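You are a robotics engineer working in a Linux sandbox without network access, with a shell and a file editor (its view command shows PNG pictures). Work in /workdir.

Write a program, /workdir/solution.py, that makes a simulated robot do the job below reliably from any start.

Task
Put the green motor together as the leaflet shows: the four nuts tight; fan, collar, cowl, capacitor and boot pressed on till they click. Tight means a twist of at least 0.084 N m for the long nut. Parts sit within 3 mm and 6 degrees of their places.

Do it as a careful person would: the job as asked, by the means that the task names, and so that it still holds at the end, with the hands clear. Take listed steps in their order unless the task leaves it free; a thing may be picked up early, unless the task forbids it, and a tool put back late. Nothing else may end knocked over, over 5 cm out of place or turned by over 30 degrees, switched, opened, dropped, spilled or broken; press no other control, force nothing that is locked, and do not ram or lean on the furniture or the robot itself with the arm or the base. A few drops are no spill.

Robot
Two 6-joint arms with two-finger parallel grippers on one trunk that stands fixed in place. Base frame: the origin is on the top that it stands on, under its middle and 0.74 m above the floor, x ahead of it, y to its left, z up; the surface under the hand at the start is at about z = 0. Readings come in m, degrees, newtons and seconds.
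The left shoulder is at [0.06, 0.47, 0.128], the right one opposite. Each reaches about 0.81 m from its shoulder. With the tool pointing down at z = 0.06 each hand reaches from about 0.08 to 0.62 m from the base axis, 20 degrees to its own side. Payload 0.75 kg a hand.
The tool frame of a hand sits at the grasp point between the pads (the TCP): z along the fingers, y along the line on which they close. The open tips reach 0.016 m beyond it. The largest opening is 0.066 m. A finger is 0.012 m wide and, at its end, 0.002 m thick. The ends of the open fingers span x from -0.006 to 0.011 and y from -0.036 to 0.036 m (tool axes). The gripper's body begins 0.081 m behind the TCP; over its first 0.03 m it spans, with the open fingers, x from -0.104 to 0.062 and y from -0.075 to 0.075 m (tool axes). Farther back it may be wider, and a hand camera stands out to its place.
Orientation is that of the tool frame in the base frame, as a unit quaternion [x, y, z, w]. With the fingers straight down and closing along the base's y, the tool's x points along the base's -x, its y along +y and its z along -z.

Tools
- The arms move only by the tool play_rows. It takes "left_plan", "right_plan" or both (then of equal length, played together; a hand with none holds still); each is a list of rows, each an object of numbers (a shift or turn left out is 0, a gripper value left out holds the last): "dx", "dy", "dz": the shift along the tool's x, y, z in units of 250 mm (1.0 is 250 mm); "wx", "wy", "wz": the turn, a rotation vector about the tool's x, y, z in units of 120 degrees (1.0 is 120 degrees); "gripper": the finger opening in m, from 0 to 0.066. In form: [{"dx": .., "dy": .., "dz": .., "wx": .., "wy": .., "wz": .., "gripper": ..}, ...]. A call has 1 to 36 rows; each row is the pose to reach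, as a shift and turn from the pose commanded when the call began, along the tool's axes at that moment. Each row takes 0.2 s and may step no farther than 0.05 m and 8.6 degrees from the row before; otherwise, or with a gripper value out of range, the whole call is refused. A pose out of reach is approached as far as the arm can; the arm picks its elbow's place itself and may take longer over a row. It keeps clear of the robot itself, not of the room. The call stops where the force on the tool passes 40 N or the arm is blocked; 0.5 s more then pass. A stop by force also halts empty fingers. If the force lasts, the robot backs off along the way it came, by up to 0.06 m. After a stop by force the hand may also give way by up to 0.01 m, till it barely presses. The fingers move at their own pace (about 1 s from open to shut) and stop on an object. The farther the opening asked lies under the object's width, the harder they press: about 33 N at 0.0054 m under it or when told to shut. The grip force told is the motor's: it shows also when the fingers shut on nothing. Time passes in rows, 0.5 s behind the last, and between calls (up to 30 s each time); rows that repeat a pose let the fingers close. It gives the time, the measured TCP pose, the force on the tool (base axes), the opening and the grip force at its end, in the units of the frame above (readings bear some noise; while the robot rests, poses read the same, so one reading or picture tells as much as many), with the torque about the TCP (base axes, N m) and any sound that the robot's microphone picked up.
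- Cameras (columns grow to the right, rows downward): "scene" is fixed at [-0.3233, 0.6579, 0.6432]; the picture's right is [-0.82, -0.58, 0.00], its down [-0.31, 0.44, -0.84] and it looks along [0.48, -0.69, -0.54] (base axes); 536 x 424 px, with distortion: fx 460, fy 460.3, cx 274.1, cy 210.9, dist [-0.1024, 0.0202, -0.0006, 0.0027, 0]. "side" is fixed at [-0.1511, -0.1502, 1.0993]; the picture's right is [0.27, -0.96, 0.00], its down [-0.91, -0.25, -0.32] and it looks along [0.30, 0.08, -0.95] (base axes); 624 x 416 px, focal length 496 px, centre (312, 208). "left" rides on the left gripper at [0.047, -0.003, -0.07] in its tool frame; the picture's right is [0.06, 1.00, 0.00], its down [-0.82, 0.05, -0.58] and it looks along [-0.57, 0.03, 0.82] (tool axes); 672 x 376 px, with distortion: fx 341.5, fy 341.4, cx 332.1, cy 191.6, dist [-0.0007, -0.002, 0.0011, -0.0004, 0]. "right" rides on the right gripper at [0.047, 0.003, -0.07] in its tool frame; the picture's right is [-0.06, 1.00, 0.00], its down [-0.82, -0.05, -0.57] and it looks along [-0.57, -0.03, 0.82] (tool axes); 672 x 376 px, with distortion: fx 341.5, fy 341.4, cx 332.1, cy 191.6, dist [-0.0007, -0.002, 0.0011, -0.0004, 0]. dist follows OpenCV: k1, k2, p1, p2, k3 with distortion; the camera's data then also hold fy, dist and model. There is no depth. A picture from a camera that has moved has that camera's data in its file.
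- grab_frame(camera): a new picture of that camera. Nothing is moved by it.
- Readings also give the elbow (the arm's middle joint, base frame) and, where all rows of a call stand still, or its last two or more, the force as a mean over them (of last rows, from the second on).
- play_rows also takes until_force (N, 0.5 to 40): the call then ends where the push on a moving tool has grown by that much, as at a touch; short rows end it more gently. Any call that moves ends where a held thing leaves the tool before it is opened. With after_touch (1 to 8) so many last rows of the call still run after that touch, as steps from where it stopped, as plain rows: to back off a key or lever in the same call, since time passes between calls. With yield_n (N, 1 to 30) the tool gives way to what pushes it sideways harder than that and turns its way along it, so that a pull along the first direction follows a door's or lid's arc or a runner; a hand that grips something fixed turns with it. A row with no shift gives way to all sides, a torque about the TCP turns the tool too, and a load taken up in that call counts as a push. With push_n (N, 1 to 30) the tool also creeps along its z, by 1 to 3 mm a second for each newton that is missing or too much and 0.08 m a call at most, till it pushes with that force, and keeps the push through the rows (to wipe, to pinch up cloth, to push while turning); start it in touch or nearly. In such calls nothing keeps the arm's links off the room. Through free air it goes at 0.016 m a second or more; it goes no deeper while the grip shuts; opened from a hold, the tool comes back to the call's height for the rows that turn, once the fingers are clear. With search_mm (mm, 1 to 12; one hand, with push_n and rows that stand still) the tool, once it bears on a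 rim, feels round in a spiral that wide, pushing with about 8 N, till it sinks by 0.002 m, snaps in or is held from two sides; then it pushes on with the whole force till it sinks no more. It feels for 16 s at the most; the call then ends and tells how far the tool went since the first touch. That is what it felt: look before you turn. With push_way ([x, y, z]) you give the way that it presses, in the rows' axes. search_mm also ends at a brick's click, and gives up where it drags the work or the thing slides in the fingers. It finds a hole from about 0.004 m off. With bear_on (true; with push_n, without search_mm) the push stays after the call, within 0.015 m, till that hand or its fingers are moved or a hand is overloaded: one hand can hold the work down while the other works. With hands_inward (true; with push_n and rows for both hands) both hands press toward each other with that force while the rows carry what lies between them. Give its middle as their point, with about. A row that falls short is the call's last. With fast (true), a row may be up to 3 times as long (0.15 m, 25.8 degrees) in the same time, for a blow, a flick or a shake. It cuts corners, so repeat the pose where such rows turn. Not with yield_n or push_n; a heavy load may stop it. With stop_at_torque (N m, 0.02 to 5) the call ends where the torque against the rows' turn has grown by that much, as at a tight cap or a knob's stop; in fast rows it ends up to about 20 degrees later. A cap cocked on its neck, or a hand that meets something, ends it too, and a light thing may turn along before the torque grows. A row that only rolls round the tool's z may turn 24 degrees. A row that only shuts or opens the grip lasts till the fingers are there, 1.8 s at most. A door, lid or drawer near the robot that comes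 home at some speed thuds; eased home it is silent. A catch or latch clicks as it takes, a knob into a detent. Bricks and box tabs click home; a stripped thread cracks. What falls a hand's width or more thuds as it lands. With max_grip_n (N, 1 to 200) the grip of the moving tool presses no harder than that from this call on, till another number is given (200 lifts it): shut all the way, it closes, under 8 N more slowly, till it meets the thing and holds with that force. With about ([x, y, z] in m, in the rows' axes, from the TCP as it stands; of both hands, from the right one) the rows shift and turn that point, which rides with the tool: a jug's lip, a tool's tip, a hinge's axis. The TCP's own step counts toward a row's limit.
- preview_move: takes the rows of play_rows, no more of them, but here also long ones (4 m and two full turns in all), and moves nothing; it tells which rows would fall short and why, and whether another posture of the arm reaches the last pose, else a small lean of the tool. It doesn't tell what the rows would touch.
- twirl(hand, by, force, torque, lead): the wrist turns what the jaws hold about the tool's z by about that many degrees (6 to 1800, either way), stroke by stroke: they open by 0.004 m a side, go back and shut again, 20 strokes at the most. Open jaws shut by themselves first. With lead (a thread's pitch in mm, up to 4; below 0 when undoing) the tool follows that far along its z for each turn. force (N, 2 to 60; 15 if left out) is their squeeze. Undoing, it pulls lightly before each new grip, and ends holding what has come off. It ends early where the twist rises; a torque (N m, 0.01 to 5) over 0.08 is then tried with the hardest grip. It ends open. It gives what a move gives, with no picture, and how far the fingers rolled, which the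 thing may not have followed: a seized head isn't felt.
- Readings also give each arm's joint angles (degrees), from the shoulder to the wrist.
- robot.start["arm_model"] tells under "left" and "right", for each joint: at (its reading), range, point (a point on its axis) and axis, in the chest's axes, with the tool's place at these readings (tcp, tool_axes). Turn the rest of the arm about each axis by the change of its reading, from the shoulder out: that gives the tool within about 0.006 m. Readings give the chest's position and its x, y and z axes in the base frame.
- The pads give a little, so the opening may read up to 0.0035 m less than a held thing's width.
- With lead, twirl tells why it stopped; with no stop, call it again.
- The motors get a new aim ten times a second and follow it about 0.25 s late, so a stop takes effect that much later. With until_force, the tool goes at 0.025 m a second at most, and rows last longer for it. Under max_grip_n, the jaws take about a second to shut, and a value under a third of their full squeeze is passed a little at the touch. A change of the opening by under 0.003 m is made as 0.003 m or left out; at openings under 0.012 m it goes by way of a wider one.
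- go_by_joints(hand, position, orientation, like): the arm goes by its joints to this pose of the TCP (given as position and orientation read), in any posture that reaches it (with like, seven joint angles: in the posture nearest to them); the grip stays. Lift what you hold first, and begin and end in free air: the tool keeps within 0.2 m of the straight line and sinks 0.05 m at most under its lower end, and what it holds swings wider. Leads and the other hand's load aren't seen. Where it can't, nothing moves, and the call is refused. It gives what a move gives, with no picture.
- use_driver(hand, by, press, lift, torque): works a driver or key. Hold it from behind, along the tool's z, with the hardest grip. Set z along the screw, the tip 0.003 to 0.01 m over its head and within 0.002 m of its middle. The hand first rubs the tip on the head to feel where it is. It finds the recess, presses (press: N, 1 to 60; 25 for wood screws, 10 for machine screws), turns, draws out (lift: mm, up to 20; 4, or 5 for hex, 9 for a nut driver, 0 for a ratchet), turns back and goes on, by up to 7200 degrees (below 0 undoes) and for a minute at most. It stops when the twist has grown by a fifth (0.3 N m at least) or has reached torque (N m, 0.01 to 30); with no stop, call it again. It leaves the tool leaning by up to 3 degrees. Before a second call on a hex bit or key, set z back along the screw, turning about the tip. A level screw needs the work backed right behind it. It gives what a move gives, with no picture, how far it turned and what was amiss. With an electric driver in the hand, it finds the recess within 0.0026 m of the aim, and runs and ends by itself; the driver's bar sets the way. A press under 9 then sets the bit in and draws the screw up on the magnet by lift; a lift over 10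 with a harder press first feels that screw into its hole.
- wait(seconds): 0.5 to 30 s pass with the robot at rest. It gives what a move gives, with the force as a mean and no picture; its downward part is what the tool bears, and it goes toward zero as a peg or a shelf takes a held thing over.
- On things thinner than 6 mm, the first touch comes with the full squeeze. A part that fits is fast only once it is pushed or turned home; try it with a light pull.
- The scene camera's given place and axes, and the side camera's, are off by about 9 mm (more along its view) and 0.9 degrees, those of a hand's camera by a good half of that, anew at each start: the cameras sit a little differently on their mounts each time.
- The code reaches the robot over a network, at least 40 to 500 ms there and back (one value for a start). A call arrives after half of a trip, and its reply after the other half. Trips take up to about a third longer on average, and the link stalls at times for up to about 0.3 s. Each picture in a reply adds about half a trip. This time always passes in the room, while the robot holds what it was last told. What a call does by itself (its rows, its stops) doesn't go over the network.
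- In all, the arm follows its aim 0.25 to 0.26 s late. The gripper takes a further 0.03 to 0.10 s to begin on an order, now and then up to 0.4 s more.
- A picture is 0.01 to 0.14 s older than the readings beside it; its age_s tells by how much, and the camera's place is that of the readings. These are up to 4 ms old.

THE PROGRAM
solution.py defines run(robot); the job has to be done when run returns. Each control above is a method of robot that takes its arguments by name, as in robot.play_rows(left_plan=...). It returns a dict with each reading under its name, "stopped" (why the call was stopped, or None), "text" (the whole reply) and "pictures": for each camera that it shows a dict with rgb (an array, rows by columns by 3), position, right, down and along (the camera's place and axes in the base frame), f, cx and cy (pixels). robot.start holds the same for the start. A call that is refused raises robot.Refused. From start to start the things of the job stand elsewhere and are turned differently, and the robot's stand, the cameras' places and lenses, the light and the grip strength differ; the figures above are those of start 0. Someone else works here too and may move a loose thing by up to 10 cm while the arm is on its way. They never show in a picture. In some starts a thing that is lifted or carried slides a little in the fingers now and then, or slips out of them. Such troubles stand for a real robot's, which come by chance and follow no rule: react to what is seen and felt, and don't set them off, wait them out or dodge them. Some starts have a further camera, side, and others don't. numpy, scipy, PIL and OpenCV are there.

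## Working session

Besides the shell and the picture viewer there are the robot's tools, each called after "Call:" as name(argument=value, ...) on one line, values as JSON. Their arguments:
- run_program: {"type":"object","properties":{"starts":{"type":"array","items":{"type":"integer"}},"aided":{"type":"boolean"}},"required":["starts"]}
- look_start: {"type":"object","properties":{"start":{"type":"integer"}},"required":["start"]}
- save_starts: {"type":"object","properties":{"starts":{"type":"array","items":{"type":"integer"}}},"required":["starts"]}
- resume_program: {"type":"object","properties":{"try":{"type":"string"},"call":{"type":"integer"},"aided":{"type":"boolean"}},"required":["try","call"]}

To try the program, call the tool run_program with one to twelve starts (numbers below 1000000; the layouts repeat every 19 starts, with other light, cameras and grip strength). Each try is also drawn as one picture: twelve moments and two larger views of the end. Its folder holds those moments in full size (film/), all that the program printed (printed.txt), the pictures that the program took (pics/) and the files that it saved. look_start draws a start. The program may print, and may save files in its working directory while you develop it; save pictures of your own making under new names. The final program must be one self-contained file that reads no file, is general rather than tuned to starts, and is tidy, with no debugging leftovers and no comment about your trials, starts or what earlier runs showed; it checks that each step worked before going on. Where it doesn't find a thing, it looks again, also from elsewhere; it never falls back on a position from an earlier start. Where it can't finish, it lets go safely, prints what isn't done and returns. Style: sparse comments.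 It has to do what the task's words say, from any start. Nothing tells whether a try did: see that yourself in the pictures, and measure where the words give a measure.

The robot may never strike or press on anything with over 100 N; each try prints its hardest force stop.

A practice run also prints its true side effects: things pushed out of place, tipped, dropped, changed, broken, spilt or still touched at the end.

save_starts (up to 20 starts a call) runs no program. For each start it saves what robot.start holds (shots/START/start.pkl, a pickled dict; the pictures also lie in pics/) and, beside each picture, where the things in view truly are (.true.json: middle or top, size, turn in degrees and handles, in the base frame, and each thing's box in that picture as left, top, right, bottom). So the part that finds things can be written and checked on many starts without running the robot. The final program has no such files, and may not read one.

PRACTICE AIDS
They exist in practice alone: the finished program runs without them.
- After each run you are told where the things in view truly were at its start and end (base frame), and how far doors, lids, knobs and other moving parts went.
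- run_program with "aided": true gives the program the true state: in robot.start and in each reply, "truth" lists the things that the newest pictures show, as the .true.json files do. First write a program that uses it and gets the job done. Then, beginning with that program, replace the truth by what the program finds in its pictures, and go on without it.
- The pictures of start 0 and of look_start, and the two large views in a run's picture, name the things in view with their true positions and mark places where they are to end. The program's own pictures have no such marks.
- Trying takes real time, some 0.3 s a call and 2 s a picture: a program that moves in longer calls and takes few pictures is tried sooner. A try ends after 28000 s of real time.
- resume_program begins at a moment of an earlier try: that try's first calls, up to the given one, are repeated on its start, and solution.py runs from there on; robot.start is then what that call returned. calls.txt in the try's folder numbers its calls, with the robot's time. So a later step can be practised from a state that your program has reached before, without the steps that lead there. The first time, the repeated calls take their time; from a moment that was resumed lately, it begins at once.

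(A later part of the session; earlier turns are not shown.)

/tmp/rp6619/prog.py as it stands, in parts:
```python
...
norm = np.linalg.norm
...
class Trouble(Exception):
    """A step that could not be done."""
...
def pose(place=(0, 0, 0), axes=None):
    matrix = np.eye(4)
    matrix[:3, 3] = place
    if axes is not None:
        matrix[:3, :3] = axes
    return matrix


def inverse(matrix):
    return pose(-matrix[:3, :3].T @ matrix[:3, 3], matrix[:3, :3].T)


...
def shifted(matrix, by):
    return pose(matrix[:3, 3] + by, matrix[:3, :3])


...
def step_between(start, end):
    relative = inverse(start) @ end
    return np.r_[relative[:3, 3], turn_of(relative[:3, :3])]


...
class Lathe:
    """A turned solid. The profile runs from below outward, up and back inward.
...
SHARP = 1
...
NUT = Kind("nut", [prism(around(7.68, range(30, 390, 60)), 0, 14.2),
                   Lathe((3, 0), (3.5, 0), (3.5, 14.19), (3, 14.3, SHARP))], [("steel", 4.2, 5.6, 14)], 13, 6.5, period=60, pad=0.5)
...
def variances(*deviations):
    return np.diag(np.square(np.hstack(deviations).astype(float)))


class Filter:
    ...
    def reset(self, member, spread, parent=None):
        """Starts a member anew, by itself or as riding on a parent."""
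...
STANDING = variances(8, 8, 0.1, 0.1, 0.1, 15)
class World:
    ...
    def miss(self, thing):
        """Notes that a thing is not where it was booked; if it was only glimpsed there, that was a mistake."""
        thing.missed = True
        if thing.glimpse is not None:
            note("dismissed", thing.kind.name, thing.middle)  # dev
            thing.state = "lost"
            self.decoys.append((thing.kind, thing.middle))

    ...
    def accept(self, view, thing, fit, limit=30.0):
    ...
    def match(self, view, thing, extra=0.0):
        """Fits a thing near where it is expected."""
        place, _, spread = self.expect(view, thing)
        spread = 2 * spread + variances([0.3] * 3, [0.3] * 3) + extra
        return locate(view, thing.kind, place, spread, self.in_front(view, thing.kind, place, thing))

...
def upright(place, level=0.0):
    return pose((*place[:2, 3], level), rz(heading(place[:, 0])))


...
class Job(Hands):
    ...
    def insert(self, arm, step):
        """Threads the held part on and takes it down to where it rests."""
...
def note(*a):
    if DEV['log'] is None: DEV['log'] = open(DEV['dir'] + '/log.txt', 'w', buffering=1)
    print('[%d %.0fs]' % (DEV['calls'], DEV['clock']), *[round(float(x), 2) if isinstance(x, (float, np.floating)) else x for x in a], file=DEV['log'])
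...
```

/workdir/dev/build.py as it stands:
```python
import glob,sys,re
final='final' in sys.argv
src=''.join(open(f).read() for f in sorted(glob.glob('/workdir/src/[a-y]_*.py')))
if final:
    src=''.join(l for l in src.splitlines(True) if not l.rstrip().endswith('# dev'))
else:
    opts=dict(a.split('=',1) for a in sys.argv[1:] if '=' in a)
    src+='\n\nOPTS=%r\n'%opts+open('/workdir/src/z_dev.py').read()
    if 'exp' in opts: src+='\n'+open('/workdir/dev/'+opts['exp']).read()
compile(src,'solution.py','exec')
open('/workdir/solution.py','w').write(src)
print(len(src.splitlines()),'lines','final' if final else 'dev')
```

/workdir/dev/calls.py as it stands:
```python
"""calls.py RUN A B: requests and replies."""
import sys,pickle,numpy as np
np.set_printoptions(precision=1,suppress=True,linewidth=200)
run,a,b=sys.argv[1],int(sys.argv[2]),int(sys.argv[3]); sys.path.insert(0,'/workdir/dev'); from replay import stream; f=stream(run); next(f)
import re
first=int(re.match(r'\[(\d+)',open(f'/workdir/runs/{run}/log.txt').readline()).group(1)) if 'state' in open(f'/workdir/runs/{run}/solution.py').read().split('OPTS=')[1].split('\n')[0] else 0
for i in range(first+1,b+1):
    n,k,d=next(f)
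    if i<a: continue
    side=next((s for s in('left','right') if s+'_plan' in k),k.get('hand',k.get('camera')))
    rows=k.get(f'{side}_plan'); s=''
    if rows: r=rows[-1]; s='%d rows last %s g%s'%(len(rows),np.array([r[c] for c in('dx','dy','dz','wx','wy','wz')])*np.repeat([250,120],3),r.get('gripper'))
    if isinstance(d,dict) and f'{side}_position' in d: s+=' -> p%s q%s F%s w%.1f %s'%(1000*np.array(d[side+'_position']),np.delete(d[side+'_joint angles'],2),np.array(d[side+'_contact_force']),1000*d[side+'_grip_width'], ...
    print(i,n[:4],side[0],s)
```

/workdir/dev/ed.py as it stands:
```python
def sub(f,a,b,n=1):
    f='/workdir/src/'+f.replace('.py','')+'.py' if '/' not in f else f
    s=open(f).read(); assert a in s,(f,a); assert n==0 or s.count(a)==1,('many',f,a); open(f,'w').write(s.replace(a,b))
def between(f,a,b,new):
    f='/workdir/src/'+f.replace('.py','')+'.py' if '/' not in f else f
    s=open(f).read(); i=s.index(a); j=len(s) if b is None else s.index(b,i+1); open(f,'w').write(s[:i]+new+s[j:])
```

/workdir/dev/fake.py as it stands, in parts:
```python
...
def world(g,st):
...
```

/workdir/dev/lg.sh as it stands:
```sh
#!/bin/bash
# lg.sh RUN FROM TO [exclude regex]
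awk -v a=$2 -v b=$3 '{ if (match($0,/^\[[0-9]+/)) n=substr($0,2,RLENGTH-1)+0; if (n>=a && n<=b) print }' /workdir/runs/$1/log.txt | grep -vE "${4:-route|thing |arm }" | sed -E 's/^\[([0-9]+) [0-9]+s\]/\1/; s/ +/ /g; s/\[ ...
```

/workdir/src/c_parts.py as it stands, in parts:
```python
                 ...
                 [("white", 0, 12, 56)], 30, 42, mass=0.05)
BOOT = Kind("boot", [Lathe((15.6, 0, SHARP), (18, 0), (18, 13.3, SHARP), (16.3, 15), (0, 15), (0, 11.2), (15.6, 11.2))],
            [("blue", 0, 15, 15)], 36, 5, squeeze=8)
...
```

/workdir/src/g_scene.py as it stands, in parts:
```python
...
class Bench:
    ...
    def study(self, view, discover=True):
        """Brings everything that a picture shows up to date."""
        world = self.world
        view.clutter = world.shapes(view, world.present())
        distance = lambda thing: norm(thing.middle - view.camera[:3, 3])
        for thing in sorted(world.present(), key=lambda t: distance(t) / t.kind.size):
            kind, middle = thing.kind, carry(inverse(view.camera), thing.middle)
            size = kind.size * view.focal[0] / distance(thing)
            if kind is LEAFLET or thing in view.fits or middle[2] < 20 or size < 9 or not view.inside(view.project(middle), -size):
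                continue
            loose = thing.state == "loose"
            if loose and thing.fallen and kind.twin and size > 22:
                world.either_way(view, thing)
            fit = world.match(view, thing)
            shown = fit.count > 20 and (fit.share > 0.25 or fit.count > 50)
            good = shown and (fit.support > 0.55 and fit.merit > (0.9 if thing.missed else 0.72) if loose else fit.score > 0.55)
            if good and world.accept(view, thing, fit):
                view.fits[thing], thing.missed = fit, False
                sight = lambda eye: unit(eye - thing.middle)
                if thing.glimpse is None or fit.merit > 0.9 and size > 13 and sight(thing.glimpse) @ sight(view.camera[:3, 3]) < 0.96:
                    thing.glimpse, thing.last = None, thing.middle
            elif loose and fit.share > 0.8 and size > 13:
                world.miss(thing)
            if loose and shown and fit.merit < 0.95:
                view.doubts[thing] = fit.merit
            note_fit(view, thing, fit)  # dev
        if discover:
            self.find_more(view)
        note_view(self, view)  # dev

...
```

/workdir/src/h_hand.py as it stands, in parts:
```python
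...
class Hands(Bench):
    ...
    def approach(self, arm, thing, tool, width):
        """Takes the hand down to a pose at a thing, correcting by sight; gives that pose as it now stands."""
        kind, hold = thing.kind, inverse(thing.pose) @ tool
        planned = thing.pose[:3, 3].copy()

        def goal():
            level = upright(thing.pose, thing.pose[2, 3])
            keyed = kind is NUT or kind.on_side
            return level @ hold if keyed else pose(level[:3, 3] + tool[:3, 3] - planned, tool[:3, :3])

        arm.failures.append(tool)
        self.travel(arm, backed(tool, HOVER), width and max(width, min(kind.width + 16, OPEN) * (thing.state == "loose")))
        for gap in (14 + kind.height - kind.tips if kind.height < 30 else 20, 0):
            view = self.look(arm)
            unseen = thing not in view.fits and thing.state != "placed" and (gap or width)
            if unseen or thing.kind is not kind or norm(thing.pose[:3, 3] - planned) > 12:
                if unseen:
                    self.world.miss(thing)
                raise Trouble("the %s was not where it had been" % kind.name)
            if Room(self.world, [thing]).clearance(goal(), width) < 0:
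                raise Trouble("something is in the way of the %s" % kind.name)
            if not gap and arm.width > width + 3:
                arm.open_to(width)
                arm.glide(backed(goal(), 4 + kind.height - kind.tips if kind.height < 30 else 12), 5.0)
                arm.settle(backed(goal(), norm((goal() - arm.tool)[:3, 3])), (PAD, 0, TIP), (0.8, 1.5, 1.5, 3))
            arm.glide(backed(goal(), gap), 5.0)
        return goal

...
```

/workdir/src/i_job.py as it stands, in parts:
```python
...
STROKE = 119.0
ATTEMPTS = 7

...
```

```bash
cd /workdir; export OMP_NUM_THREADS=1 OPENBLAS_NUM_THREADS=1; python - <<'E'
import sys; sys.path.insert(0,'/workdir/dev')
from ed import *
sub('c_parts','''[Lathe((15.6, 0, SHARP), (18, 0), (18, 13.3, SHARP), (16.3, 15), (0, 15), (0, 11.2), (15.6, 11.2))],''','''[Lathe((16.4, 0), (17.7, 0), (18, 0.3), (18, 13.3, SHARP), (16, 15), (0, 15), (0, 11.2),
                           (15.4, 11.2, SHARP), (15.4, 1, SHARP))],''')
E
bash dev/lg.sh 023_start39 318 350 "feel\|route" 190 | head -50; python dev/calls.py 023_start39 333 340 | cut -c1-260
```

```text
318 route 53.94 (0, 0) (0, 0) 18 [30.0, (26.68651580810547)]
318 set down 0 [120. -270.] 43.81 [104.66 10.21 134.42 -31.15 72.13 -25.5]
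318 route 53.94 (0, 0) (0, 0) 18 [30.0, (26.68651580810547)]
320 feel boot 0.5 0.44 1.0 [0.17 -0.05 0.46 -0.02 2.92 0.04]
320 feel boot 1.2 0.43 1.0 [0.07 -0.06 0.29 -0.08 3.41 0.09]
320 feel boot 3.5 0.42 1.0 [0.08 -0.08 0.26 -0.12 3.41 0.13]
320 feel boot 2 0.43 1.0 [0.08 -0.07 0.25 -0.08 3.44 0.11]
320 feel boot 1 0.43 1.0 [0.07 -0.07 0.28 -0.1 3.41 0.13]
320 swing 25 0.2
320 swing -25 0.44
320 swing 50 0.44
320 swing -50 0.11
320 swing 75 0.4
320 swing -75 0.12
320 view 320 right 
325 either way boot Lying [187. 136.] [0.6 0.77] -0.09
325 view 325 right boot 0.78/1.0/1.0
330 stand up boot Lying right 2.49 35.15 [100.75 4.56 136.46 -28.32 66.51 -31.22]
330 route 56.0 (0, 0) (0, 0) 18 [(18.15317350555754), (24.43096160888672)]
332 either way boot Lying [129. 185.] [0.59 0.66] -0.0
332 view 332 right acitor 0.96/0.4/0.0 | boot 0.56/1.0/1.0 s15 | t seal 0.89/0.5/1.0 | collar 0.85/0.8/0.9
334 either way boot Lying [148. 219.] [0.68 0.64] -0.02
334 view 334 right boot 0.65/1.0/1.0 s14
335 settle 0 [-1. -1.24 -0.02 -0.07 -0.11 0.33]
336 settle 1 [-0.57 0.75 0.2 0.21 -0.14 0.71]
337 either way boot Lying [158. 240.] [0.52 0.73] -0.24
337 view 337 right boot 0.72/1.0/1.0
337 settle 0 [0.26 0.67 0.06 -0.04 -0.53 -179.1]
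338 REFUSED play_rows row 1 steps farther than a row can; nothing moved
338 TROUBLE row 1 steps farther than a row can; nothing moved Traceback (most recent call last):
 File "solution.py", line 2564, in _regain
 return b.fetch(step)
 ~~~~~~~^^^^^^
 File "solution.py", line 2152, in fetch
 self.stand_up(things[0])
 ~~~~~~~~~~~~~^^^^^^^^^^^
 File "solution.py", line 1946, in stand_up
 self.take(arm, thing, tool, thing.pose[:3, :3] @ (-60, 0, 160) if kind.base is ROTOR else 35 * UP)
 ~~~~~~~~~^^^^^^^^^^^^^^^^^^^^^^^^^^^^^^^^^^^^^^^^^^^^^^^^^^^^^^^^^^^^^^^^^^^^^^^^^^^^^^^^^^^^^^^^^
 File "solution.py", line 1929, in take
 self.clasp(arm, thing, tool)
 ~~~~~~~~~~^^^^^^^^^^^^^^^^^^
 File "solution.py", line 1908, in clasp
 arm.settle(goal(), (PAD, 0, TIP), 1.2 * np.array(within))
 ~~~~~~~~~~^^^^^^^^^^^^^^^^^^^^^^^^^^^^^^^^^^^^^^^^^^^^^^^
 File "solution.py", line 1252, in settle
 self.follow([self.joints + min(options)[1]])
 ~~~~~~~~~~~^^^^^^^^^^^^^^^^^^^^^^^^^^^^^^^^^
 File "solution.py", line 1206, in follow
 if not self.send(commands, grip):
333 play r 6 rows last [-0.3  2.3 28.5 -0.4  0.5 -0. ] gNone -> p[  99.7 -248.4   41.3] q[103.2   2.4 134.6 -28.7  68.7 -32.1] F[0.2 0.7 0.5] w51.7 
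334 grab r 
335 play r 5 rows last [-0.4  1.5 20.3 -0.1  0.1 -0.4] gNone -> p[ 110.1 -253.    24.1] q[101.1   4.6 136.7 -30.3  64.6 -31.5] F[0.  0.7 1.7] w51.7 
336 play r 1 rows last [-0.7 -0.9 -3.5 -0.1 -0.5  0.3] gNone -> p[ 109.8 -254.9   23.8] q[101.1   4.6 136.8 -30.   64.8 -31.4] F[-0.5 -1.2 -1.1] w51.7 
337 grab r 
338 play r 1 rows last [  15.4 -103.3  -14.3  -77.8    3.7   86.7] gNone
339 play r 6 rows last [ 15.1  -2.6 -23.1   0.5  -0.2   0.3] gNone -> p[ 110.  -254.7   48.9] q[101.1   0.5 135.3 -28.9  69.9 -34.5] F[-0.9  0.1 -2.5] w51.7 
340 go_b r  -> p[ 110.  -254.6   49.1] q[101.1   0.4 135.2 -28.8  69.9 -34.5] F[ 0.2 -1.   0.1] w51.7 
```

```bash
cd /workdir; export OMP_NUM_THREADS=1 OPENBLAS_NUM_THREADS=1; python - <<'E'
import sys; sys.path.insert(0,'/workdir/dev')
from ed import *
sub('g_scene','''            if good and world.accept(view, thing, fit):
                view.fits[thing], thing.missed = fit, False
''','''            good = good and world.accept(view, thing, fit)
            if not good and loose and fit.share > 0.5 and size > 22:
                wide = world.match(view, thing, variances(4, 4, 2, 1, 1, 5))
                note("wide", kind.name, fit.score, wide.score, wide.merit, step_between(thing.pose, view.camera @ wide.place))  # dev
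                if wide.merit > 0.95 and wide.share > 0.5:
                    world.filter.reset(thing, STANDING + variances(0, 0, 1, 0, 0, 0))
                    fit, good = wide, world.accept(view, thing, wide)
            if good:
                view.fits[thing], thing.missed = fit, False
''')
between('h_hand','        kind, hold = thing.kind, inverse(thing.pose) @ tool','        arm.failures.append(tool)','''        kind, planned = thing.kind, thing.pose

        def goal():
            keyed, moved = kind is NUT or kind.on_side, step_between(planned, thing.pose)
            if thing.kind is not kind or norm(moved[:3]) > 12 or keyed and abs(moved[5]) > 35:
                raise Trouble("the %s is not as it had been" % kind.name)
            if keyed:
                return upright(thing.pose, thing.pose[2, 3]) @ inverse(planned) @ tool
            return shifted(tool, (thing.pose - planned)[:3, 3])

''')
sub('h_hand','''            unseen = thing not in view.fits and thing.state != "placed" and (gap or width)
            if unseen or thing.kind is not kind or norm(thing.pose[:3, 3] - planned) > 12:
                if unseen:
                    self.world.miss(thing)
                raise''','''            if thing not in view.fits and thing.state != "placed" and (gap or width):
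                self.world.miss(thing)
                raise''')
sub('i_job','ATTEMPTS = 7','ATTEMPTS = 10')
E
python dev/build.py >/dev/null; sed -n 55,100p dev/fake.py | cut -c1-200; cat dev/p7.py | cut -c1-200 | head -30
```

```text
        s.move(hand,s.ch[hand].joints(s.g['pose'](1000*np.array(position),s.g['Rotation'].from_quat(orientation).as_matrix()))); return s.reply(0.8)
    def twirl(s,hand,**kw):
        d=s.reply(20); d['stopped']='tight'; return d
    def wait(s,seconds): return s.reply(seconds)
def attempt(st,opts={}):
    g=program(opts,f'/tmp/fake{st}'); R=Fake(g,st); things,leaf=world(g,st); pose,rz=g['pose'],g['rz']; Job=g['Job']
    class Sight:
        gripped=True
        def __init__(s,b): s.fits={t:type('F',(),dict(score=0.9,paint=1,merit=1.1)) for t in b.world.things}
    def survey(b):
        R.bench=b; W=b.world
        for a in b.arms:
            a.mount=pose((47,0,-70),np.array([[0,1,0],[-0.82,0,-0.57],[-0.57,0,0.82]]).T); a.mount[:3,:3]=g['Rotation'].from_matrix(a.mount[:3,:3]).as_matrix(); a.sync()
            a.follow(a.paced(np.linspace(a.joints,a.chain.joints(b.station(a,35,230,280)),30)),66)
        def put(k,p): W.put(W.of(k,'lost')[0],k,p)
        for k,p in things: put(k,p)
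        r=W.of(g['ROTOR'])[0].pose[:3,3]; put(g['BLOCK'],pose(r*[1,1,0])); b.housing=W.add(g['HOUSING'],pose(r*[1,1,0]+(-40,-175,0)),'fixed')
        b.cup=W.add(g['CUP'],b.housing.pose@pose((0,-73,0)),'fixed')
        if leaf: W.add(g['LEAFLET'],pose((1000*leaf['centre'][0],1000*leaf['centre'][1],0),rz(leaf['yaw']+90))@pose((-97,0,0)),'fixed')
        for t in W.things:
            if t.state=='lost':
                sp=[p for gap,p in b.free_spots(t) if p[0,3]<20 and (60<p[1,3]<300 if t.kind.name in('nut','bearing','slinger') else -300<p[1,3]<-60)]; put(t.kind,sp[R.rng.integers(len(sp))])
        b.lens={a.side:g['View'](R.start['pictures'][a.side]) for a in b.arms}
    Job.survey=survey; Job.look=lambda b,arm,**kw: Sight(b); g['checkpoint']=lambda b,n: g['note']('=====',n)
    if 'patch' in opts: exec(open('/workdir/dev/'+opts['patch']).read(),dict(g=g,R=R,np=np))
    t0=time.time(); g['run'](R); L=open(f'/tmp/fake{st}/log.txt').read().splitlines()
    print(st,'calls',g['DEV']['calls'],'sim %.0f cpu %.0f'%(R.t,time.time()-t0),' '.join('%s:%s%.0f/%.1f'%(l.split(' plan ')[1].split()[0][:4],'L' if ' left ' in l else 'R',float(l.split('tilt ')[1].s
if __name__=='__main__':
    for st in [a for a in sys.argv[1:] if '=' not in a]: attempt(int(st),dict(a.split('=') for a in sys.argv[1:] if '=' in a))
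R.grab_frame=lambda camera: {}
def seek(b,kinds,**k):
    for t in b.world.things: t.missed=False
g['Job'].seek=seek
_put=g['World'].put
def put(w,thing,kind,place,*a,**k):
    if thing.kind is kind.inverted and not a: kind=thing.kind
    _put(w,thing,kind,place,*a,**k)
g['World'].put=put
```

```bash
cd /workdir; ls; wc -l src/*.py; ls runs | tail -20
```

```text
__pycache__
data
dev
pics
runs
shots
solution.py
src
start0
v
   182 src/a_base.py
   178 src/b_shapes.py
   176 src/c_parts.py
   261 src/d_view.py
   314 src/e_world.py
   323 src/f_arm.py
   341 src/g_scene.py
   313 src/h_hand.py
   378 src/i_job.py
    85 src/z_dev.py
  2551 total
021_start22
021_start23
022_start26
022_start27
022_start28
022_start29
022_start30
022_start31
022_start32
022_start33
022_start34
022_start35
022_start36
022_start37
023_start38
023_start39
023_start40
023_start41
023_start42
023_start43
```

```bash
cd /workdir; cat src/a_base.py src/b_shapes.py src/c_parts.py
```

```text
"""Puts the green motor together with two arms and their hand cameras.

Lengths are in mm and angles in degrees; poses are 4 x 4 matrices in the base frame.
"""
import copy
import heapq
import itertools
from contextlib import contextmanager, suppress
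from functools import lru_cache

import cv2
import numpy as np
from scipy.spatial import ConvexHull, cKDTree
from scipy.spatial.transform import Rotation

cv2.setNumThreads(1)
norm = np.linalg.norm
UP = np.array([0.0, 0.0, 1.0])
SIDES = ("left", "right")


class Trouble(Exception):
    """A step that could not be done."""


# ---------------------------------------------------------------- geometry

def unit(v):
    v = np.asarray(v, float)
    return v / np.maximum(norm(v, axis=-1, keepdims=True), 1e-12)


def turn(vector):
    return cv2.Rodrigues(np.radians(np.asarray(vector, float)))[0]


def turn_of(matrix):
    return np.degrees(Rotation.from_matrix(matrix).as_rotvec())


def rx(angle):
    c, s = np.cos(np.radians(angle)), np.sin(np.radians(angle))
    return np.array([[1, 0, 0], [0, c, -s], [0, s, c]])


def ry(angle):
    c, s = np.cos(np.radians(angle)), np.sin(np.radians(angle))
    return np.array([[c, 0, s], [0, 1, 0], [-s, 0, c]])


def rz(angle):
    c, s = np.cos(np.radians(angle)), np.sin(np.radians(angle))
    return np.array([[c, -s, 0], [s, c, 0], [0, 0, 1]])


def pose(place=(0, 0, 0), axes=None):
    matrix = np.eye(4)
    matrix[:3, 3] = place
    if axes is not None:
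        matrix[:3, :3] = axes
    return matrix


def inverse(matrix):
    return pose(-matrix[:3, :3].T @ matrix[:3, 3], matrix[:3, :3].T)


def carry(matrix, points):
    return np.asarray(points, float) @ matrix[:3, :3].T + matrix[:3, 3]


def shifted(matrix, by):
    return pose(matrix[:3, 3] + by, matrix[:3, :3])


def nudged(matrix, step):
    """The pose after a shift and a turn, both in its own axes."""
    return matrix @ pose(step[:3], turn(step[3:]))


def step_between(start, end):
    relative = inverse(start) @ end
    return np.r_[relative[:3, 3], turn_of(relative[:3, :3])]


def cross_matrix(v):
    return np.array([[0, -v[2], v[1]], [v[2], 0, -v[0]], [-v[1], v[0], 0]])


def transfer(matrix):
    """Maps a small step in a frame's axes to the same motion in its parent's axes."""
    axes = matrix[:3, :3]
    out = np.zeros((6, 6))
    out[:3, :3] = out[3:, 3:] = axes
    out[:3, 3:] = np.radians(cross_matrix(matrix[:3, 3]) @ axes)
    return out


def heading(v):
    return np.degrees(np.arctan2(v[1], v[0]))


def wrap(angle, period=360.0):
    return (angle + period / 2) % period - period / 2


def lean_of(matrix):
    return np.degrees(np.arccos(np.clip(matrix[2, 2], -1, 1)))


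def around(radius, angles, z=0.0):
    a = np.radians(np.asarray(angles, float))
    return np.stack([radius * np.cos(a), radius * np.sin(a), z + 0 * a], -1)


# ---------------------------------------------------------------- kinematics

UPPER_ARM = np.array([59.55, 0.0, 300.0])
FOREARM = 300.0
HAND = 199.7
LIMITS = np.array([[-175, 175], [-104, 70], [2, 178], [-175, 175], [-105, 126], [-175, 175.0]])
TOOL_AXES = np.array([[0.0, 0, 1], [0, 1, 0], [-1, 0, 0]])
DOWN = np.diag([-1.0, 1.0, -1.0])


class Chain:
    """The joints of one arm."""

    def __init__(self, shoulder, mirrored):
        self.base = pose(shoulder)
        self.sign = -1.0 if mirrored else 1.0

    @property
    def shoulder(self):
        return self.base[:3, 3]

    def frames(self, q):
        m = self.sign
        waist = self.base[:3, :3] @ rz(m * q[0])
        elbow = self.shoulder + waist @ ry(q[1]) @ UPPER_ARM
        forearm = waist @ ry(q[1] + q[2] - 90)
        wrist = elbow + FOREARM * forearm[:, 0]
        hand = forearm @ rx(m * q[3]) @ ry(q[4])
        tool = pose(wrist + HAND * hand[:, 0], hand @ rx(m * q[5]) @ TOOL_AXES)
        points = np.array([self.shoulder, self.shoulder, elbow, wrist, wrist, wrist])
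        axes = np.array([m * waist[:, 2], waist[:, 1], waist[:, 1], m * forearm[:, 0], hand[:, 1], m * hand[:, 0]])
        return tool, points, axes

    def tool(self, q):
        return self.frames(q)[0]

    def jacobian(self, q):
        """Shift and turn of the tool, in base axes, for one degree of each joint."""
        tool, points, axes = self.frames(q)
        return np.hstack([np.radians(np.cross(axes, tool[:3, 3] - points)), axes]).T

    def moments(self, q, load=0.0):
        """What gravity asks of each joint, in N m, with that many kg in the hand."""
        tool, points, axes = self.frames(q)
        out = np.zeros(6)
        for mass, place, count in ((0.9, points[2], 2), (1.1, points[3], 3), (0.5 + load, tool[:3, 3], 6)):
            lever = place - points[:count]
            out[:count] += 9.81e-3 * mass * (lever[:, 0] * axes[:count, 1] - lever[:, 1] * axes[:count, 0])
        return out

    def joints(self, tool):
        """Elbow-up joint angles for a pose; beyond its reach the arm is just stretched."""
        tool = inverse(self.base) @ tool
        wrist = tool[:3, 3] - HAND * tool[:3, 2]
        upper = norm(UPPER_ARM)
        span = np.clip(norm(wrist), 20.0, upper + FOREARM - 1e-6)
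        rise = np.degrees(np.arctan2(wrist[2], norm(wrist[:2])))
        a = np.degrees(np.arccos((upper ** 2 + span ** 2 - FOREARM ** 2) / (2 * upper * span)))
        b = np.degrees(np.arccos((FOREARM ** 2 + span ** 2 - upper ** 2) / (2 * FOREARM * span)))
        waist = heading(wrist)
        lift = 90 - rise - a - heading(UPPER_ARM[[2, 0]])
        rest = (rz(waist) @ ry(b - rise)).T @ tool[:3, :3] @ TOOL_AXES.T
        bend = np.degrees(np.arccos(np.clip(rest[0, 0], -1, 1)))
        twist = heading([-rest[2, 0], rest[1, 0]])
        roll = heading([rest[0, 2], rest[0, 1]])
        m = self.sign
        return np.array([m * waist, lift, b - rise - lift + 90, m * twist, bend, m * roll])


# ---------------------------------------------------------------- shapes

class Lathe:
    """A turned solid. The profile runs from below outward, up and back inward.

    Corners that carry a third value show as a line even where they are no outline.
    """

    def __init__(self, *profile, at=(0, 0), seen=True):
        self.at = np.array([at[0], at[1], 0.0])
        self.corners = np.array([p[:2] for p in profile], float)
        self.sharp = np.array([len(p) > 2 for p in profile])
        self.runs = np.roll(self.corners, -1, 0) - self.corners
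        self.normals = unit(self.runs[:, ::-1] * [1, -1])
        self.hull = np.vstack([around(r, range(0, 360, 15), z) for r, z in self.corners]) + self.at
        self.seen = seen

    def lines(self, eye, gap):
        """Points, tangents and outward directions of what the eye would see as lines."""
        eye = eye - self.at
        found = []
        for i, (r, z) in enumerate(self.corners):
            before, after = self.normals[i - 1], self.normals[i]
            if r > 0:
                angles = np.linspace(0, 360, int(np.clip(2 * np.pi * r / gap, 14, 90)), endpoint=False)
                out = around(1, angles)
                facing = [n[0] * (out @ eye - r) + n[1] * (eye[2] - z) > 0 for n in (before, after)]
                keep = facing[0] | facing[1] if self.sharp[i] else facing[0] ^ facing[1]
                middle = unit(before + after)
                found.append([(r * out + z * UP)[keep], around(1, angles + 90)[keep],
                              (middle[0] * out + middle[1] * UP)[keep]])
            length = norm(self.runs[i])
            if after[0] > 0.2 and length > 1.2 * gap:
                cosine = (r - after[1] * (eye[2] - z) / after[0]) / max(norm(eye[:2]), 1e-6)
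                if abs(cosine) < 1:
                    count = int(min(length / gap, 24))
                    along = self.corners[i] + np.outer((np.arange(count) + 0.5) / count, self.runs[i])
                    for way in (-1, 1):
                        out = around(1, heading(eye) + way * np.degrees(np.arccos(cosine)))
                        basis = np.array([out, UP])
                        found.append([along @ basis, np.tile(unit(self.runs[i]) @ basis, (count, 1)),
                                      np.tile(after @ basis, (count, 1))])
        points, tangents, outward = (np.vstack(column) for column in zip(*found))
        return points + self.at, tangents, outward

    def hides(self, points, eye):
        p, d = (points - self.at)[:, None], (eye - points)[:, None]
        (r, z), (dr, dz) = self.corners.T, self.runs.T
        dz = np.where(dz == 0, 1e-3, dz)
        u, v = (p[..., 2] - z) / dz, d[..., 2] / dz
        r0, r1 = r + u * dr, v * dr
        a = (d[..., :2] ** 2).sum(-1) - r1 ** 2
        b = (d[..., :2] * p[..., :2]).sum(-1) - r0 * r1
        square = b * b - a * ((p[..., :2] ** 2).sum(-1) - r0 ** 2)
        hit = np.zeros(square.shape, bool)
        for way in (-1, 1):
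            t = (way * np.sqrt(np.abs(square)) - b) / np.where(a == 0, 1e-9, a)
            hit |= (square > 0) & (t > 0) & (t < 1) & (np.abs(u + t * v - 0.5) <= 0.5)
        return hit.any(1)

    def skin(self, gap):
        rings = []
        for corner, run in zip(self.corners, self.runs):
            for share in np.linspace(0, 1, int(norm(run) / gap) + 1, endpoint=False):
                r, z = corner + share * run
                rings.append(around(r, np.linspace(0, 360, int(6.3 * r / gap) + 3, endpoint=False), z))
        return np.vstack(rings) + self.at


class Block:
    """A convex solid, given by its corners."""

    def __init__(self, corners, seen=True):
        hull = ConvexHull(np.asarray(corners, float))
        self.corners = hull.points[hull.vertices]
        self.faces = hull.points[hull.simplices]
        self.planes = np.unique(hull.equations.round(6), axis=0)
        share = np.linspace(0, 1, 12)[:, None, None, None]
        self.hull = (share * self.faces + (1 - share) * np.roll(self.faces, 1, 1)).reshape(-1, 3)
        self.edges = []
        for i, neighbours in enumerate(hull.neighbors):
            for k, j in enumerate(neighbours):
                if j > i and hull.equations[i, :3] @ hull.equations[j, :3] < 0.999:
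                    ends = hull.points[np.delete(hull.simplices[i], k)]
                    self.edges.append((ends, hull.equations[[i, j]]))
        self.seen = seen

    def lines(self, eye, gap):
        found = [[np.zeros((0, 3))] * 3]
        for (start, end), planes in self.edges:
            if (planes[:, :3] @ eye + planes[:, 3] > 0).any():
                count = int(min(norm(end - start) / gap, 24))
                share = (np.arange(count) + 1) / (count + 1)
                found.append([start + np.outer(share, end - start), np.tile(unit(end - start), (count, 1)),
                              np.tile(unit(planes[:, :3].sum(0)), (count, 1))])
        return tuple(np.vstack(column) for column in zip(*found))

    def hides(self, points, eye):
        height = points @ self.planes[:, :3].T + self.planes[:, 3]
        slope = (eye - points) @ self.planes[:, :3].T
        t = -height / np.where(slope == 0, 1e-9, slope)
        return np.where(slope < 0, t, 0).max(1).clip(0) < np.where(slope >= 0, t, 1).min(1).clip(None, 1)

    def skin(self, gap):
        points = []
        for a, b, c in self.faces:
            count = int(max(norm(a - b), norm(b - c), norm(c - a)) / gap) + 1
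            u, v = np.triu_indices(count + 1)
            points.append(a + np.outer(v / count, b - a) + np.outer(u / count, c - b))
        return np.vstack(points)

    def distance(self, points):
        return (self.planes[:, :3] @ points.T + self.planes[:, 3:]).max(0)


class Wire:
    """Straight lines that hide nothing."""
    seen = True

    def __init__(self, corners, pairs):
        share = np.linspace(0.08, 0.85, 12)
        self.points = np.vstack([corners[a] + np.outer(share, corners[b] - corners[a]) for a, b in pairs])
        self.tangents = np.repeat([unit(corners[b] - corners[a]) for a, b in pairs], len(share), 0)
        self.outward = unit(self.points - corners.mean(0))

    def lines(self, eye, gap):
        return self.points, self.tangents, self.outward

    def hides(self, points, eye):
        return np.zeros(len(points), bool)


class Turned:
    """A solid in another pose."""

    def __init__(self, solid, place):
        self.solid, self.place, self.back = solid, place, inverse(place)
        self.seen, self.hull = solid.seen, carry(place, solid.hull)

    def lines(self, eye, gap):
        points, tangents, outward = self.solid.lines(carry(self.back, eye), gap)
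        return carry(self.place, points), tangents @ self.back[:3, :3], outward @ self.back[:3, :3]

    def hides(self, points, eye):
        return self.solid.hides(carry(self.back, points), carry(self.back, eye))

    def skin(self, gap):
        return carry(self.place, self.solid.skin(gap))


def prism(corners, low, high, seen=True):
    return Block([(x, y, z) for x, y, *_ in corners for z in (low, high)], seen)


def box(half_x, half_y, low, high, seen=True):
    return prism([(a * half_x, b * half_y) for a in (-1, 1) for b in (-1, 1)], low, high, seen)


def outline(solids, eye, gap):
    """The lines of these solids that they do not hide themselves."""
    found = [s.lines(eye, gap) for s in solids if s.seen]
    points, tangents, outward = (np.vstack(column) for column in zip(*found))
    keep = ~hidden(solids, points + 0.15 * outward, eye)
    return points[keep], tangents[keep], outward[keep]


def hidden(solids, points, eye):
    out = np.zeros(len(points), bool)
    for solid in solids:
        out |= solid.hides(points, eye)
    return out


def cloud(solids, gap):
    points = np.vstack([solid.skin(gap) for solid in solids])
    return points[np.unique(np.rint(points / (0.7 * gap)), axis=0, return_index=True)[1]]


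# ---------------------------------------------------------------- the hand and the parts

SHARP = 1
PAD = 3.5
TIP = 16.0
STUD_RADIUS = 56.0
STUD_ANGLES = (45, 135, 225, 315)
STUD_TOP = 125.5
PLATE, PLATE_TOP = 67.5, 6.2
RIM_TOP = 105.5
CUP_RADIUS = 73.0
CUP_TOP = 73.3
CUP_FLOOR = 54.0
ROTOR_HOME, ROTOR_IN_BLOCK = 14.0, 8.0
SHAFT_TOP = 179.0


@lru_cache
def fingers(width):
    """What the two fingers fill at this opening, in the tool's frame."""
    blade = [(-1.6, 0, 16), (8.8, 0, 16), (-1.6, 2, 16), (8.8, 2, 16), (17, 4, -30), (17, 23.5, -30),
             (-20.2, 5.1, -35), (-20.2, 24, -35)]
    root = [(x, y, z) for x in (-22, 18) for y, z in ((5, -30), (24, -30), (42, -66), (42, -81), (5, -81))]
    return [Block([(x, way * (y + width / 2), z) for x, y, z in part]) for part in (blade, root) for way in (-1, 1)]


def finger_edges(width):
    """Thin slices whose outlines are those of the fingers' ends."""
    face = [(8.8, 0, 16), (-1.6, 0, 16), (15.2, 18.4, -20), (-20.2, 5.1, -35)]
    return [Wire(np.array(face) * [1, way, 1] + [0, way * width / 2, 0], ((0, 1), (0, 2), (1, 3))) for way in (-1, 1)]


def cuboid(xs, ys, zs):
    return Block(list(itertools.product(xs, ys, zs)))


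BODY = [cuboid((-34, 34), (-76, 76), (-130, -81)), cuboid((0, 70), (-26, 26), (-111, -62)),
        cuboid((-110, 0), (-36, 36), (-180, -84)), cuboid((-45, 62), (-55, 55), (-235, -110))]
MAST = [Lathe((0, 0), (50, 0), (50, 46), (43, 48), (43, 72), (35, 75), (35, 120), (0, 120)),
        Block([p + c for p in around(28, range(0, 360, 45)) for c in ([0, 0, 100], [-160, 0, 565])])]
PEDESTALS = [solid for y in (-470, 470) for solid in (
    Lathe((0, 0), (105, 0), (105, 8), (70, 10), (0, 10), at=(60, y)),
    Lathe((0, 10), (70, 10), (70, 85), (58, 88), (58, 165), (0, 165), at=(60, y)),
    cuboid((-140, 0), (y - 52, y + 52), (0, 70)))]


class Kind:
    """A sort of thing, with its origin under its middle.

    paint lists coloured bands as (colour, inner radius, outer radius, height); width is what the
    fingers close on, tips the height at which their ends do it, and period the turn after which
    it looks the same (0 if it is round).
    """

    def __init__(self, name, solids, paint, width=0.0, tips=0.0, period=0, mass=0.0, gap=6.0, pad=PAD, squeeze=200):
        self.name, self.solids, self.paint, self.width, self.tips = name, solids, paint, width, tips
        self.period, self.mass, self.pad, self.squeeze = period, mass, pad, squeeze
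        self.spots = [(colour, np.vstack([around(r, range(0, 360, 24), z) for r in np.linspace(inner, outer, 3)]))
                      for colour, inner, outer, z in paint]
        self.cloud = cloud(solids, gap)
        self.height = self.cloud[:, 2].max()
        self.radius = norm(self.cloud[:, :2], axis=1).max()
        self.middle = (self.cloud.min(0) + self.cloud.max(0)) / 2
        self.size = norm(self.cloud - self.middle, axis=1).max()
        self.base, self.turned, self.on_side, self.hold, self.wall = self, pose(), False, 0.0, 0.0
        self.lying = self.inverted = self.twin = None


class Stance(Kind):
    """A part that is not upright. turned is its own frame in this one; twin is what it may be mistaken for."""

    def __init__(self, base, turned, paint, width, tips, period):
        super().__init__(base.name, [Turned(solid, turned) for solid in base.solids], [paint], width or base.width, tips,
                         period, base.mass, squeeze=base.squeeze)
        self.base, self.turned = base, turned


class Lying(Stance):
    """A part on its side, with its top toward x. centre and hold are heights on the upright part."""

    def __init__(self, base, colour, level, centre, hold=None, width=None, period=180):
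        paint = (colour, 0, centre, 1.5 * level) if level > 40 else (colour, 0, 0.5 * min(level, centre), 2 * level)
        super().__init__(base, pose((-centre, 0, level), ry(90)), paint, width, level - 1 - level / 8, period)
        if level > 40:
            self.spots = [(colour, self.cloud[::15])]
        base.lying, self.on_side, self.hold = self, True, (hold or centre) - centre
        self.twin = self if period == 360 else None


class Inverted(Stance):
    """A part on its head. One that is too wide for the fingers is taken by its wall."""

    def __init__(self, base, paint, tips, wall=0.0):
        super().__init__(base, pose(base.height * UP, ry(180)), paint, 3.0 * bool(wall), tips, 0)
        base.inverted, base.twin, self.twin, self.wall = self, self, base, wall


def lug(angle, start, half, low, high):
    corners = np.array([(x, y, 0) for x in (start, STUD_RADIUS - 2) for y in (-half, half)])
    return prism(corners @ rz(angle).T, low, high + 0.3, seen=False)


def housing_solids():
    solids = [Lathe((23.1, 30), (45.3, 30), (45.3, RIM_TOP, SHARP), (40.1, RIM_TOP, SHARP), (40.1, 94.8),
                    (23.1, 94.8, SHARP)),
              Lathe((0, 6), (36, 6), (36, 28), (50, 28), (50, 99), (46, 99), (46, 92), (22, 92), (22, 34), (0, 34),
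                    seen=False),
              Lathe((28, 94), (38, 94), (38, 104), (28, 104), seen=False),
              box(PLATE, PLATE, 0, PLATE_TOP),
              prism([(x, y) for x in (-65.5, -54.5) for y in (-49, 49)], 6, 7.1, seen=False)]
    for angle in STUD_ANGLES:
        at = around(STUD_RADIUS, angle)
        solids.append(Lathe((0, RIM_TOP), (3, RIM_TOP), (3, STUD_TOP - 0.6), (2.4, STUD_TOP), (0, STUD_TOP), at=at))
        solids.append(Lathe((0, 28), (7, 28), (7, 38), (3, 38), (3, 97), (7, 97), (7, RIM_TOP), (0, RIM_TOP),
                            at=at, seen=False))
        solids.append(lug(angle, 43, 6.5, 97, RIM_TOP))
        solids.append(Lathe((0, 6), (6.8, 6), (5.8, 11.8), (0, 11.8), at=around(82.7, angle), seen=False))
    return solids


def shield_solids():
    solids = [Lathe((13, 0), (44.9, 0), (44.9, 8.4, SHARP), (40.8, 8.4), (40.8, 12.8, SHARP), (39.8, 13.8),
                    (37, 13.8, SHARP), (37, 9), (18.8, 9), (18.8, 23.2, SHARP), (18, 24), (5.9, 24, SHARP),
                    (5.9, 18.2), (13, 18.2))]
    for angle in STUD_ANGLES:
        solids.append(Lathe((3.55, 0), (7.85, 0), (7.85, 8.3, SHARP), (7.35, 8.8), (3.55, 8.8, SHARP),
                            at=around(STUD_RADIUS, angle)))
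        solids.append(lug(angle, 42, 6.5, 0, 8.4))
    return solids


HOUSING = Kind("housing", housing_solids(), [("copper", 29, 36, 104), ("green", 41.5, 44, RIM_TOP)], period=90)
CUP = Kind("cup", [Lathe((0, 48.3), (18.8, 48.3), (18.8, CUP_TOP, SHARP), (15.7, CUP_TOP, SHARP), (15.7, CUP_FLOOR),
                         (0, CUP_FLOOR))], [])
BLOCK = Kind("block", [box(36, 36, 0, 29.5)], [("wood", 16, 33, 29.5)], period=90)
LEAFLET = Kind("leaflet", [Block([(x, y, z) for y in (-210, 210) for x, z in ((0, 0), (135, 265), (138, 263), (3, 0))]),
                           prism([(3, -210), (3, 210), (193, -210), (193, 210)], 0, 2)], [], gap=14)
ROTOR = Kind("rotor", [Lathe((0, 0), (5, 0), (5, 21), (13, 21), (13, 29), (7, 29), (7, 31), (19.7, 31),
                             (22.5, 36.5, SHARP), (22.5, 78.5, SHARP), (19.7, 84.3, SHARP), (7, 84.3),
                             (7, 91.5, SHARP), (5, 91.5), (5, 164), (4, 165), (0, 165))],
             [("grey", 9, 18, 84.3)], 10, 115, mass=0.8)
STAND = Kind("stand", BLOCK.solids + [Turned(ROTOR.solids[0], pose(ROTOR_IN_BLOCK * UP))], BLOCK.paint, period=90)
SLINGER = Kind("slinger", [Lathe((6.2, 0), (15, 0), (15, 5.35), (12.4, 8), (6.5, 8), (5.2, 6.8, SHARP), (5.2, 0.8))],
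               [("white", 8.3, 12, 8)], 30, 2)
BEARING = Kind("bearing", [Lathe((5.9, 0), (13, 0), (13, 7.15, SHARP), (12.15, 8), (10.95, 7.5, SHARP),
                                 (7.4, 7.5, SHARP), (6.4, 8), (5.35, 6.95, SHARP), (5.35, 0.15))],
               [("pink", 8.3, 9.8, 7.6), ("grey", 11.8, 12.2, 8)], 26, 2)
SHIELD = Kind("end shield", shield_solids(), [("green", 8, 17, 24), ("green", 21, 35, 9)], 37.5, 15, period=90, mass=0.1)
NUT = Kind("nut", [prism(around(7.68, range(30, 390, 60)), 0, 14.2),
                   Lathe((3, 0), (3.5, 0), (3.5, 14.19), (3, 14.3, SHARP))], [("steel", 4.2, 5.6, 14)], 13, 6.5, period=60, pad=0.5)
SEAL = Kind("dust seal", [Lathe((5.4, 0), (9.15, 0), (10, 0.85), (10, 7.15), (9.15, 8, SHARP), (5.85, 8),
                                (5.45, 6.7, SHARP))], [("black", 6.5, 8.8, 8)], 20, 2.8)
SPACER = Kind("spacer", [Lathe((5.6, 0), (7.95, 0), (7.95, 7.8, SHARP), (7.75, 8), (6.05, 8, SHARP), (5.6, 7.3))],
              [("brass", 6.1, 7.4, 8)], 16, 2)
FAN = Kind("fan", [Lathe((5.2, 0), (37, 0), (37, 2.4), (11, 2.4), (11, 22, SHARP), (5.2, 22, SHARP))],
           [("yellow", 13, 34, 2.4)], 22, 13)
COLLAR = Kind("collar", [Lathe((5.3, 0), (8.5, 0), (8.5, 8.5), (8, 9), (6.15, 9, SHARP), (5.3, 8.3))],
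              [("red", 6.2, 7.8, 9)], 17, 2.5)
COWL = Kind("cowl", [Lathe((42.5, 0), (44, 0), (44, 50), (43, 50.8), (41.7, 50.8, SHARP), (41.7, 49.2),
                           (22, 49.2), (22, 67.3), (21, 68.5), (0, 68.5), (0, 48), (42.5, 48))],
            [("black", 23, 41, 49.5)], 44, 54, mass=0.08)
CAPACITOR = Kind("capacitor", [Lathe((0, 0), (3.2, 0, SHARP), (8.2, 0, SHARP), (10.6, 0, SHARP), (13.3, 0), (15, 1.7, SHARP),
                                     (15, 54.3, SHARP), (13.3, 56), (0, 56))],
                 [("white", 0, 12, 56)], 30, 42, mass=0.05)
BOOT = Kind("boot", [Lathe((16.4, 0), (17.7, 0), (18, 0.3), (18, 13.3, SHARP), (16, 15), (0, 15), (0, 11.2),
                           (15.4, 11.2, SHARP), (15.4, 1, SHARP))],
            [("blue", 0, 15, 15)], 36, 5, squeeze=8)
LYING = (Lying(NUT, "steel", 6.65, 7.1, width=15), Lying(SLINGER, "white", 15, 3, period=360),
         Lying(BEARING, "steel", 13, 4), Lying(SEAL, "black", 10, 4), Lying(SPACER, "brass", 8, 4),
         Lying(COLLAR, "red", 8.5, 4.5), Lying(CAPACITOR, "white", 15, 28, 38, period=360),
         Lying(BOOT, "blue", 18, 7.5, period=360), Lying(COWL, "black", 44, 25, 57, period=360),
         Lying(ROTOR, "black", 22.5, 58, 122, period=360))
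INVERTED = (Inverted(SLINGER, ("white", 8.3, 12, 8), 2), Inverted(CAPACITOR, ("white", 4.5, 7, 56), 42),
            Inverted(BOOT, ("blue", 0, 15, 15), 5), Inverted(COWL, ("black", 23, 41, 68.5), 58, 43))
```

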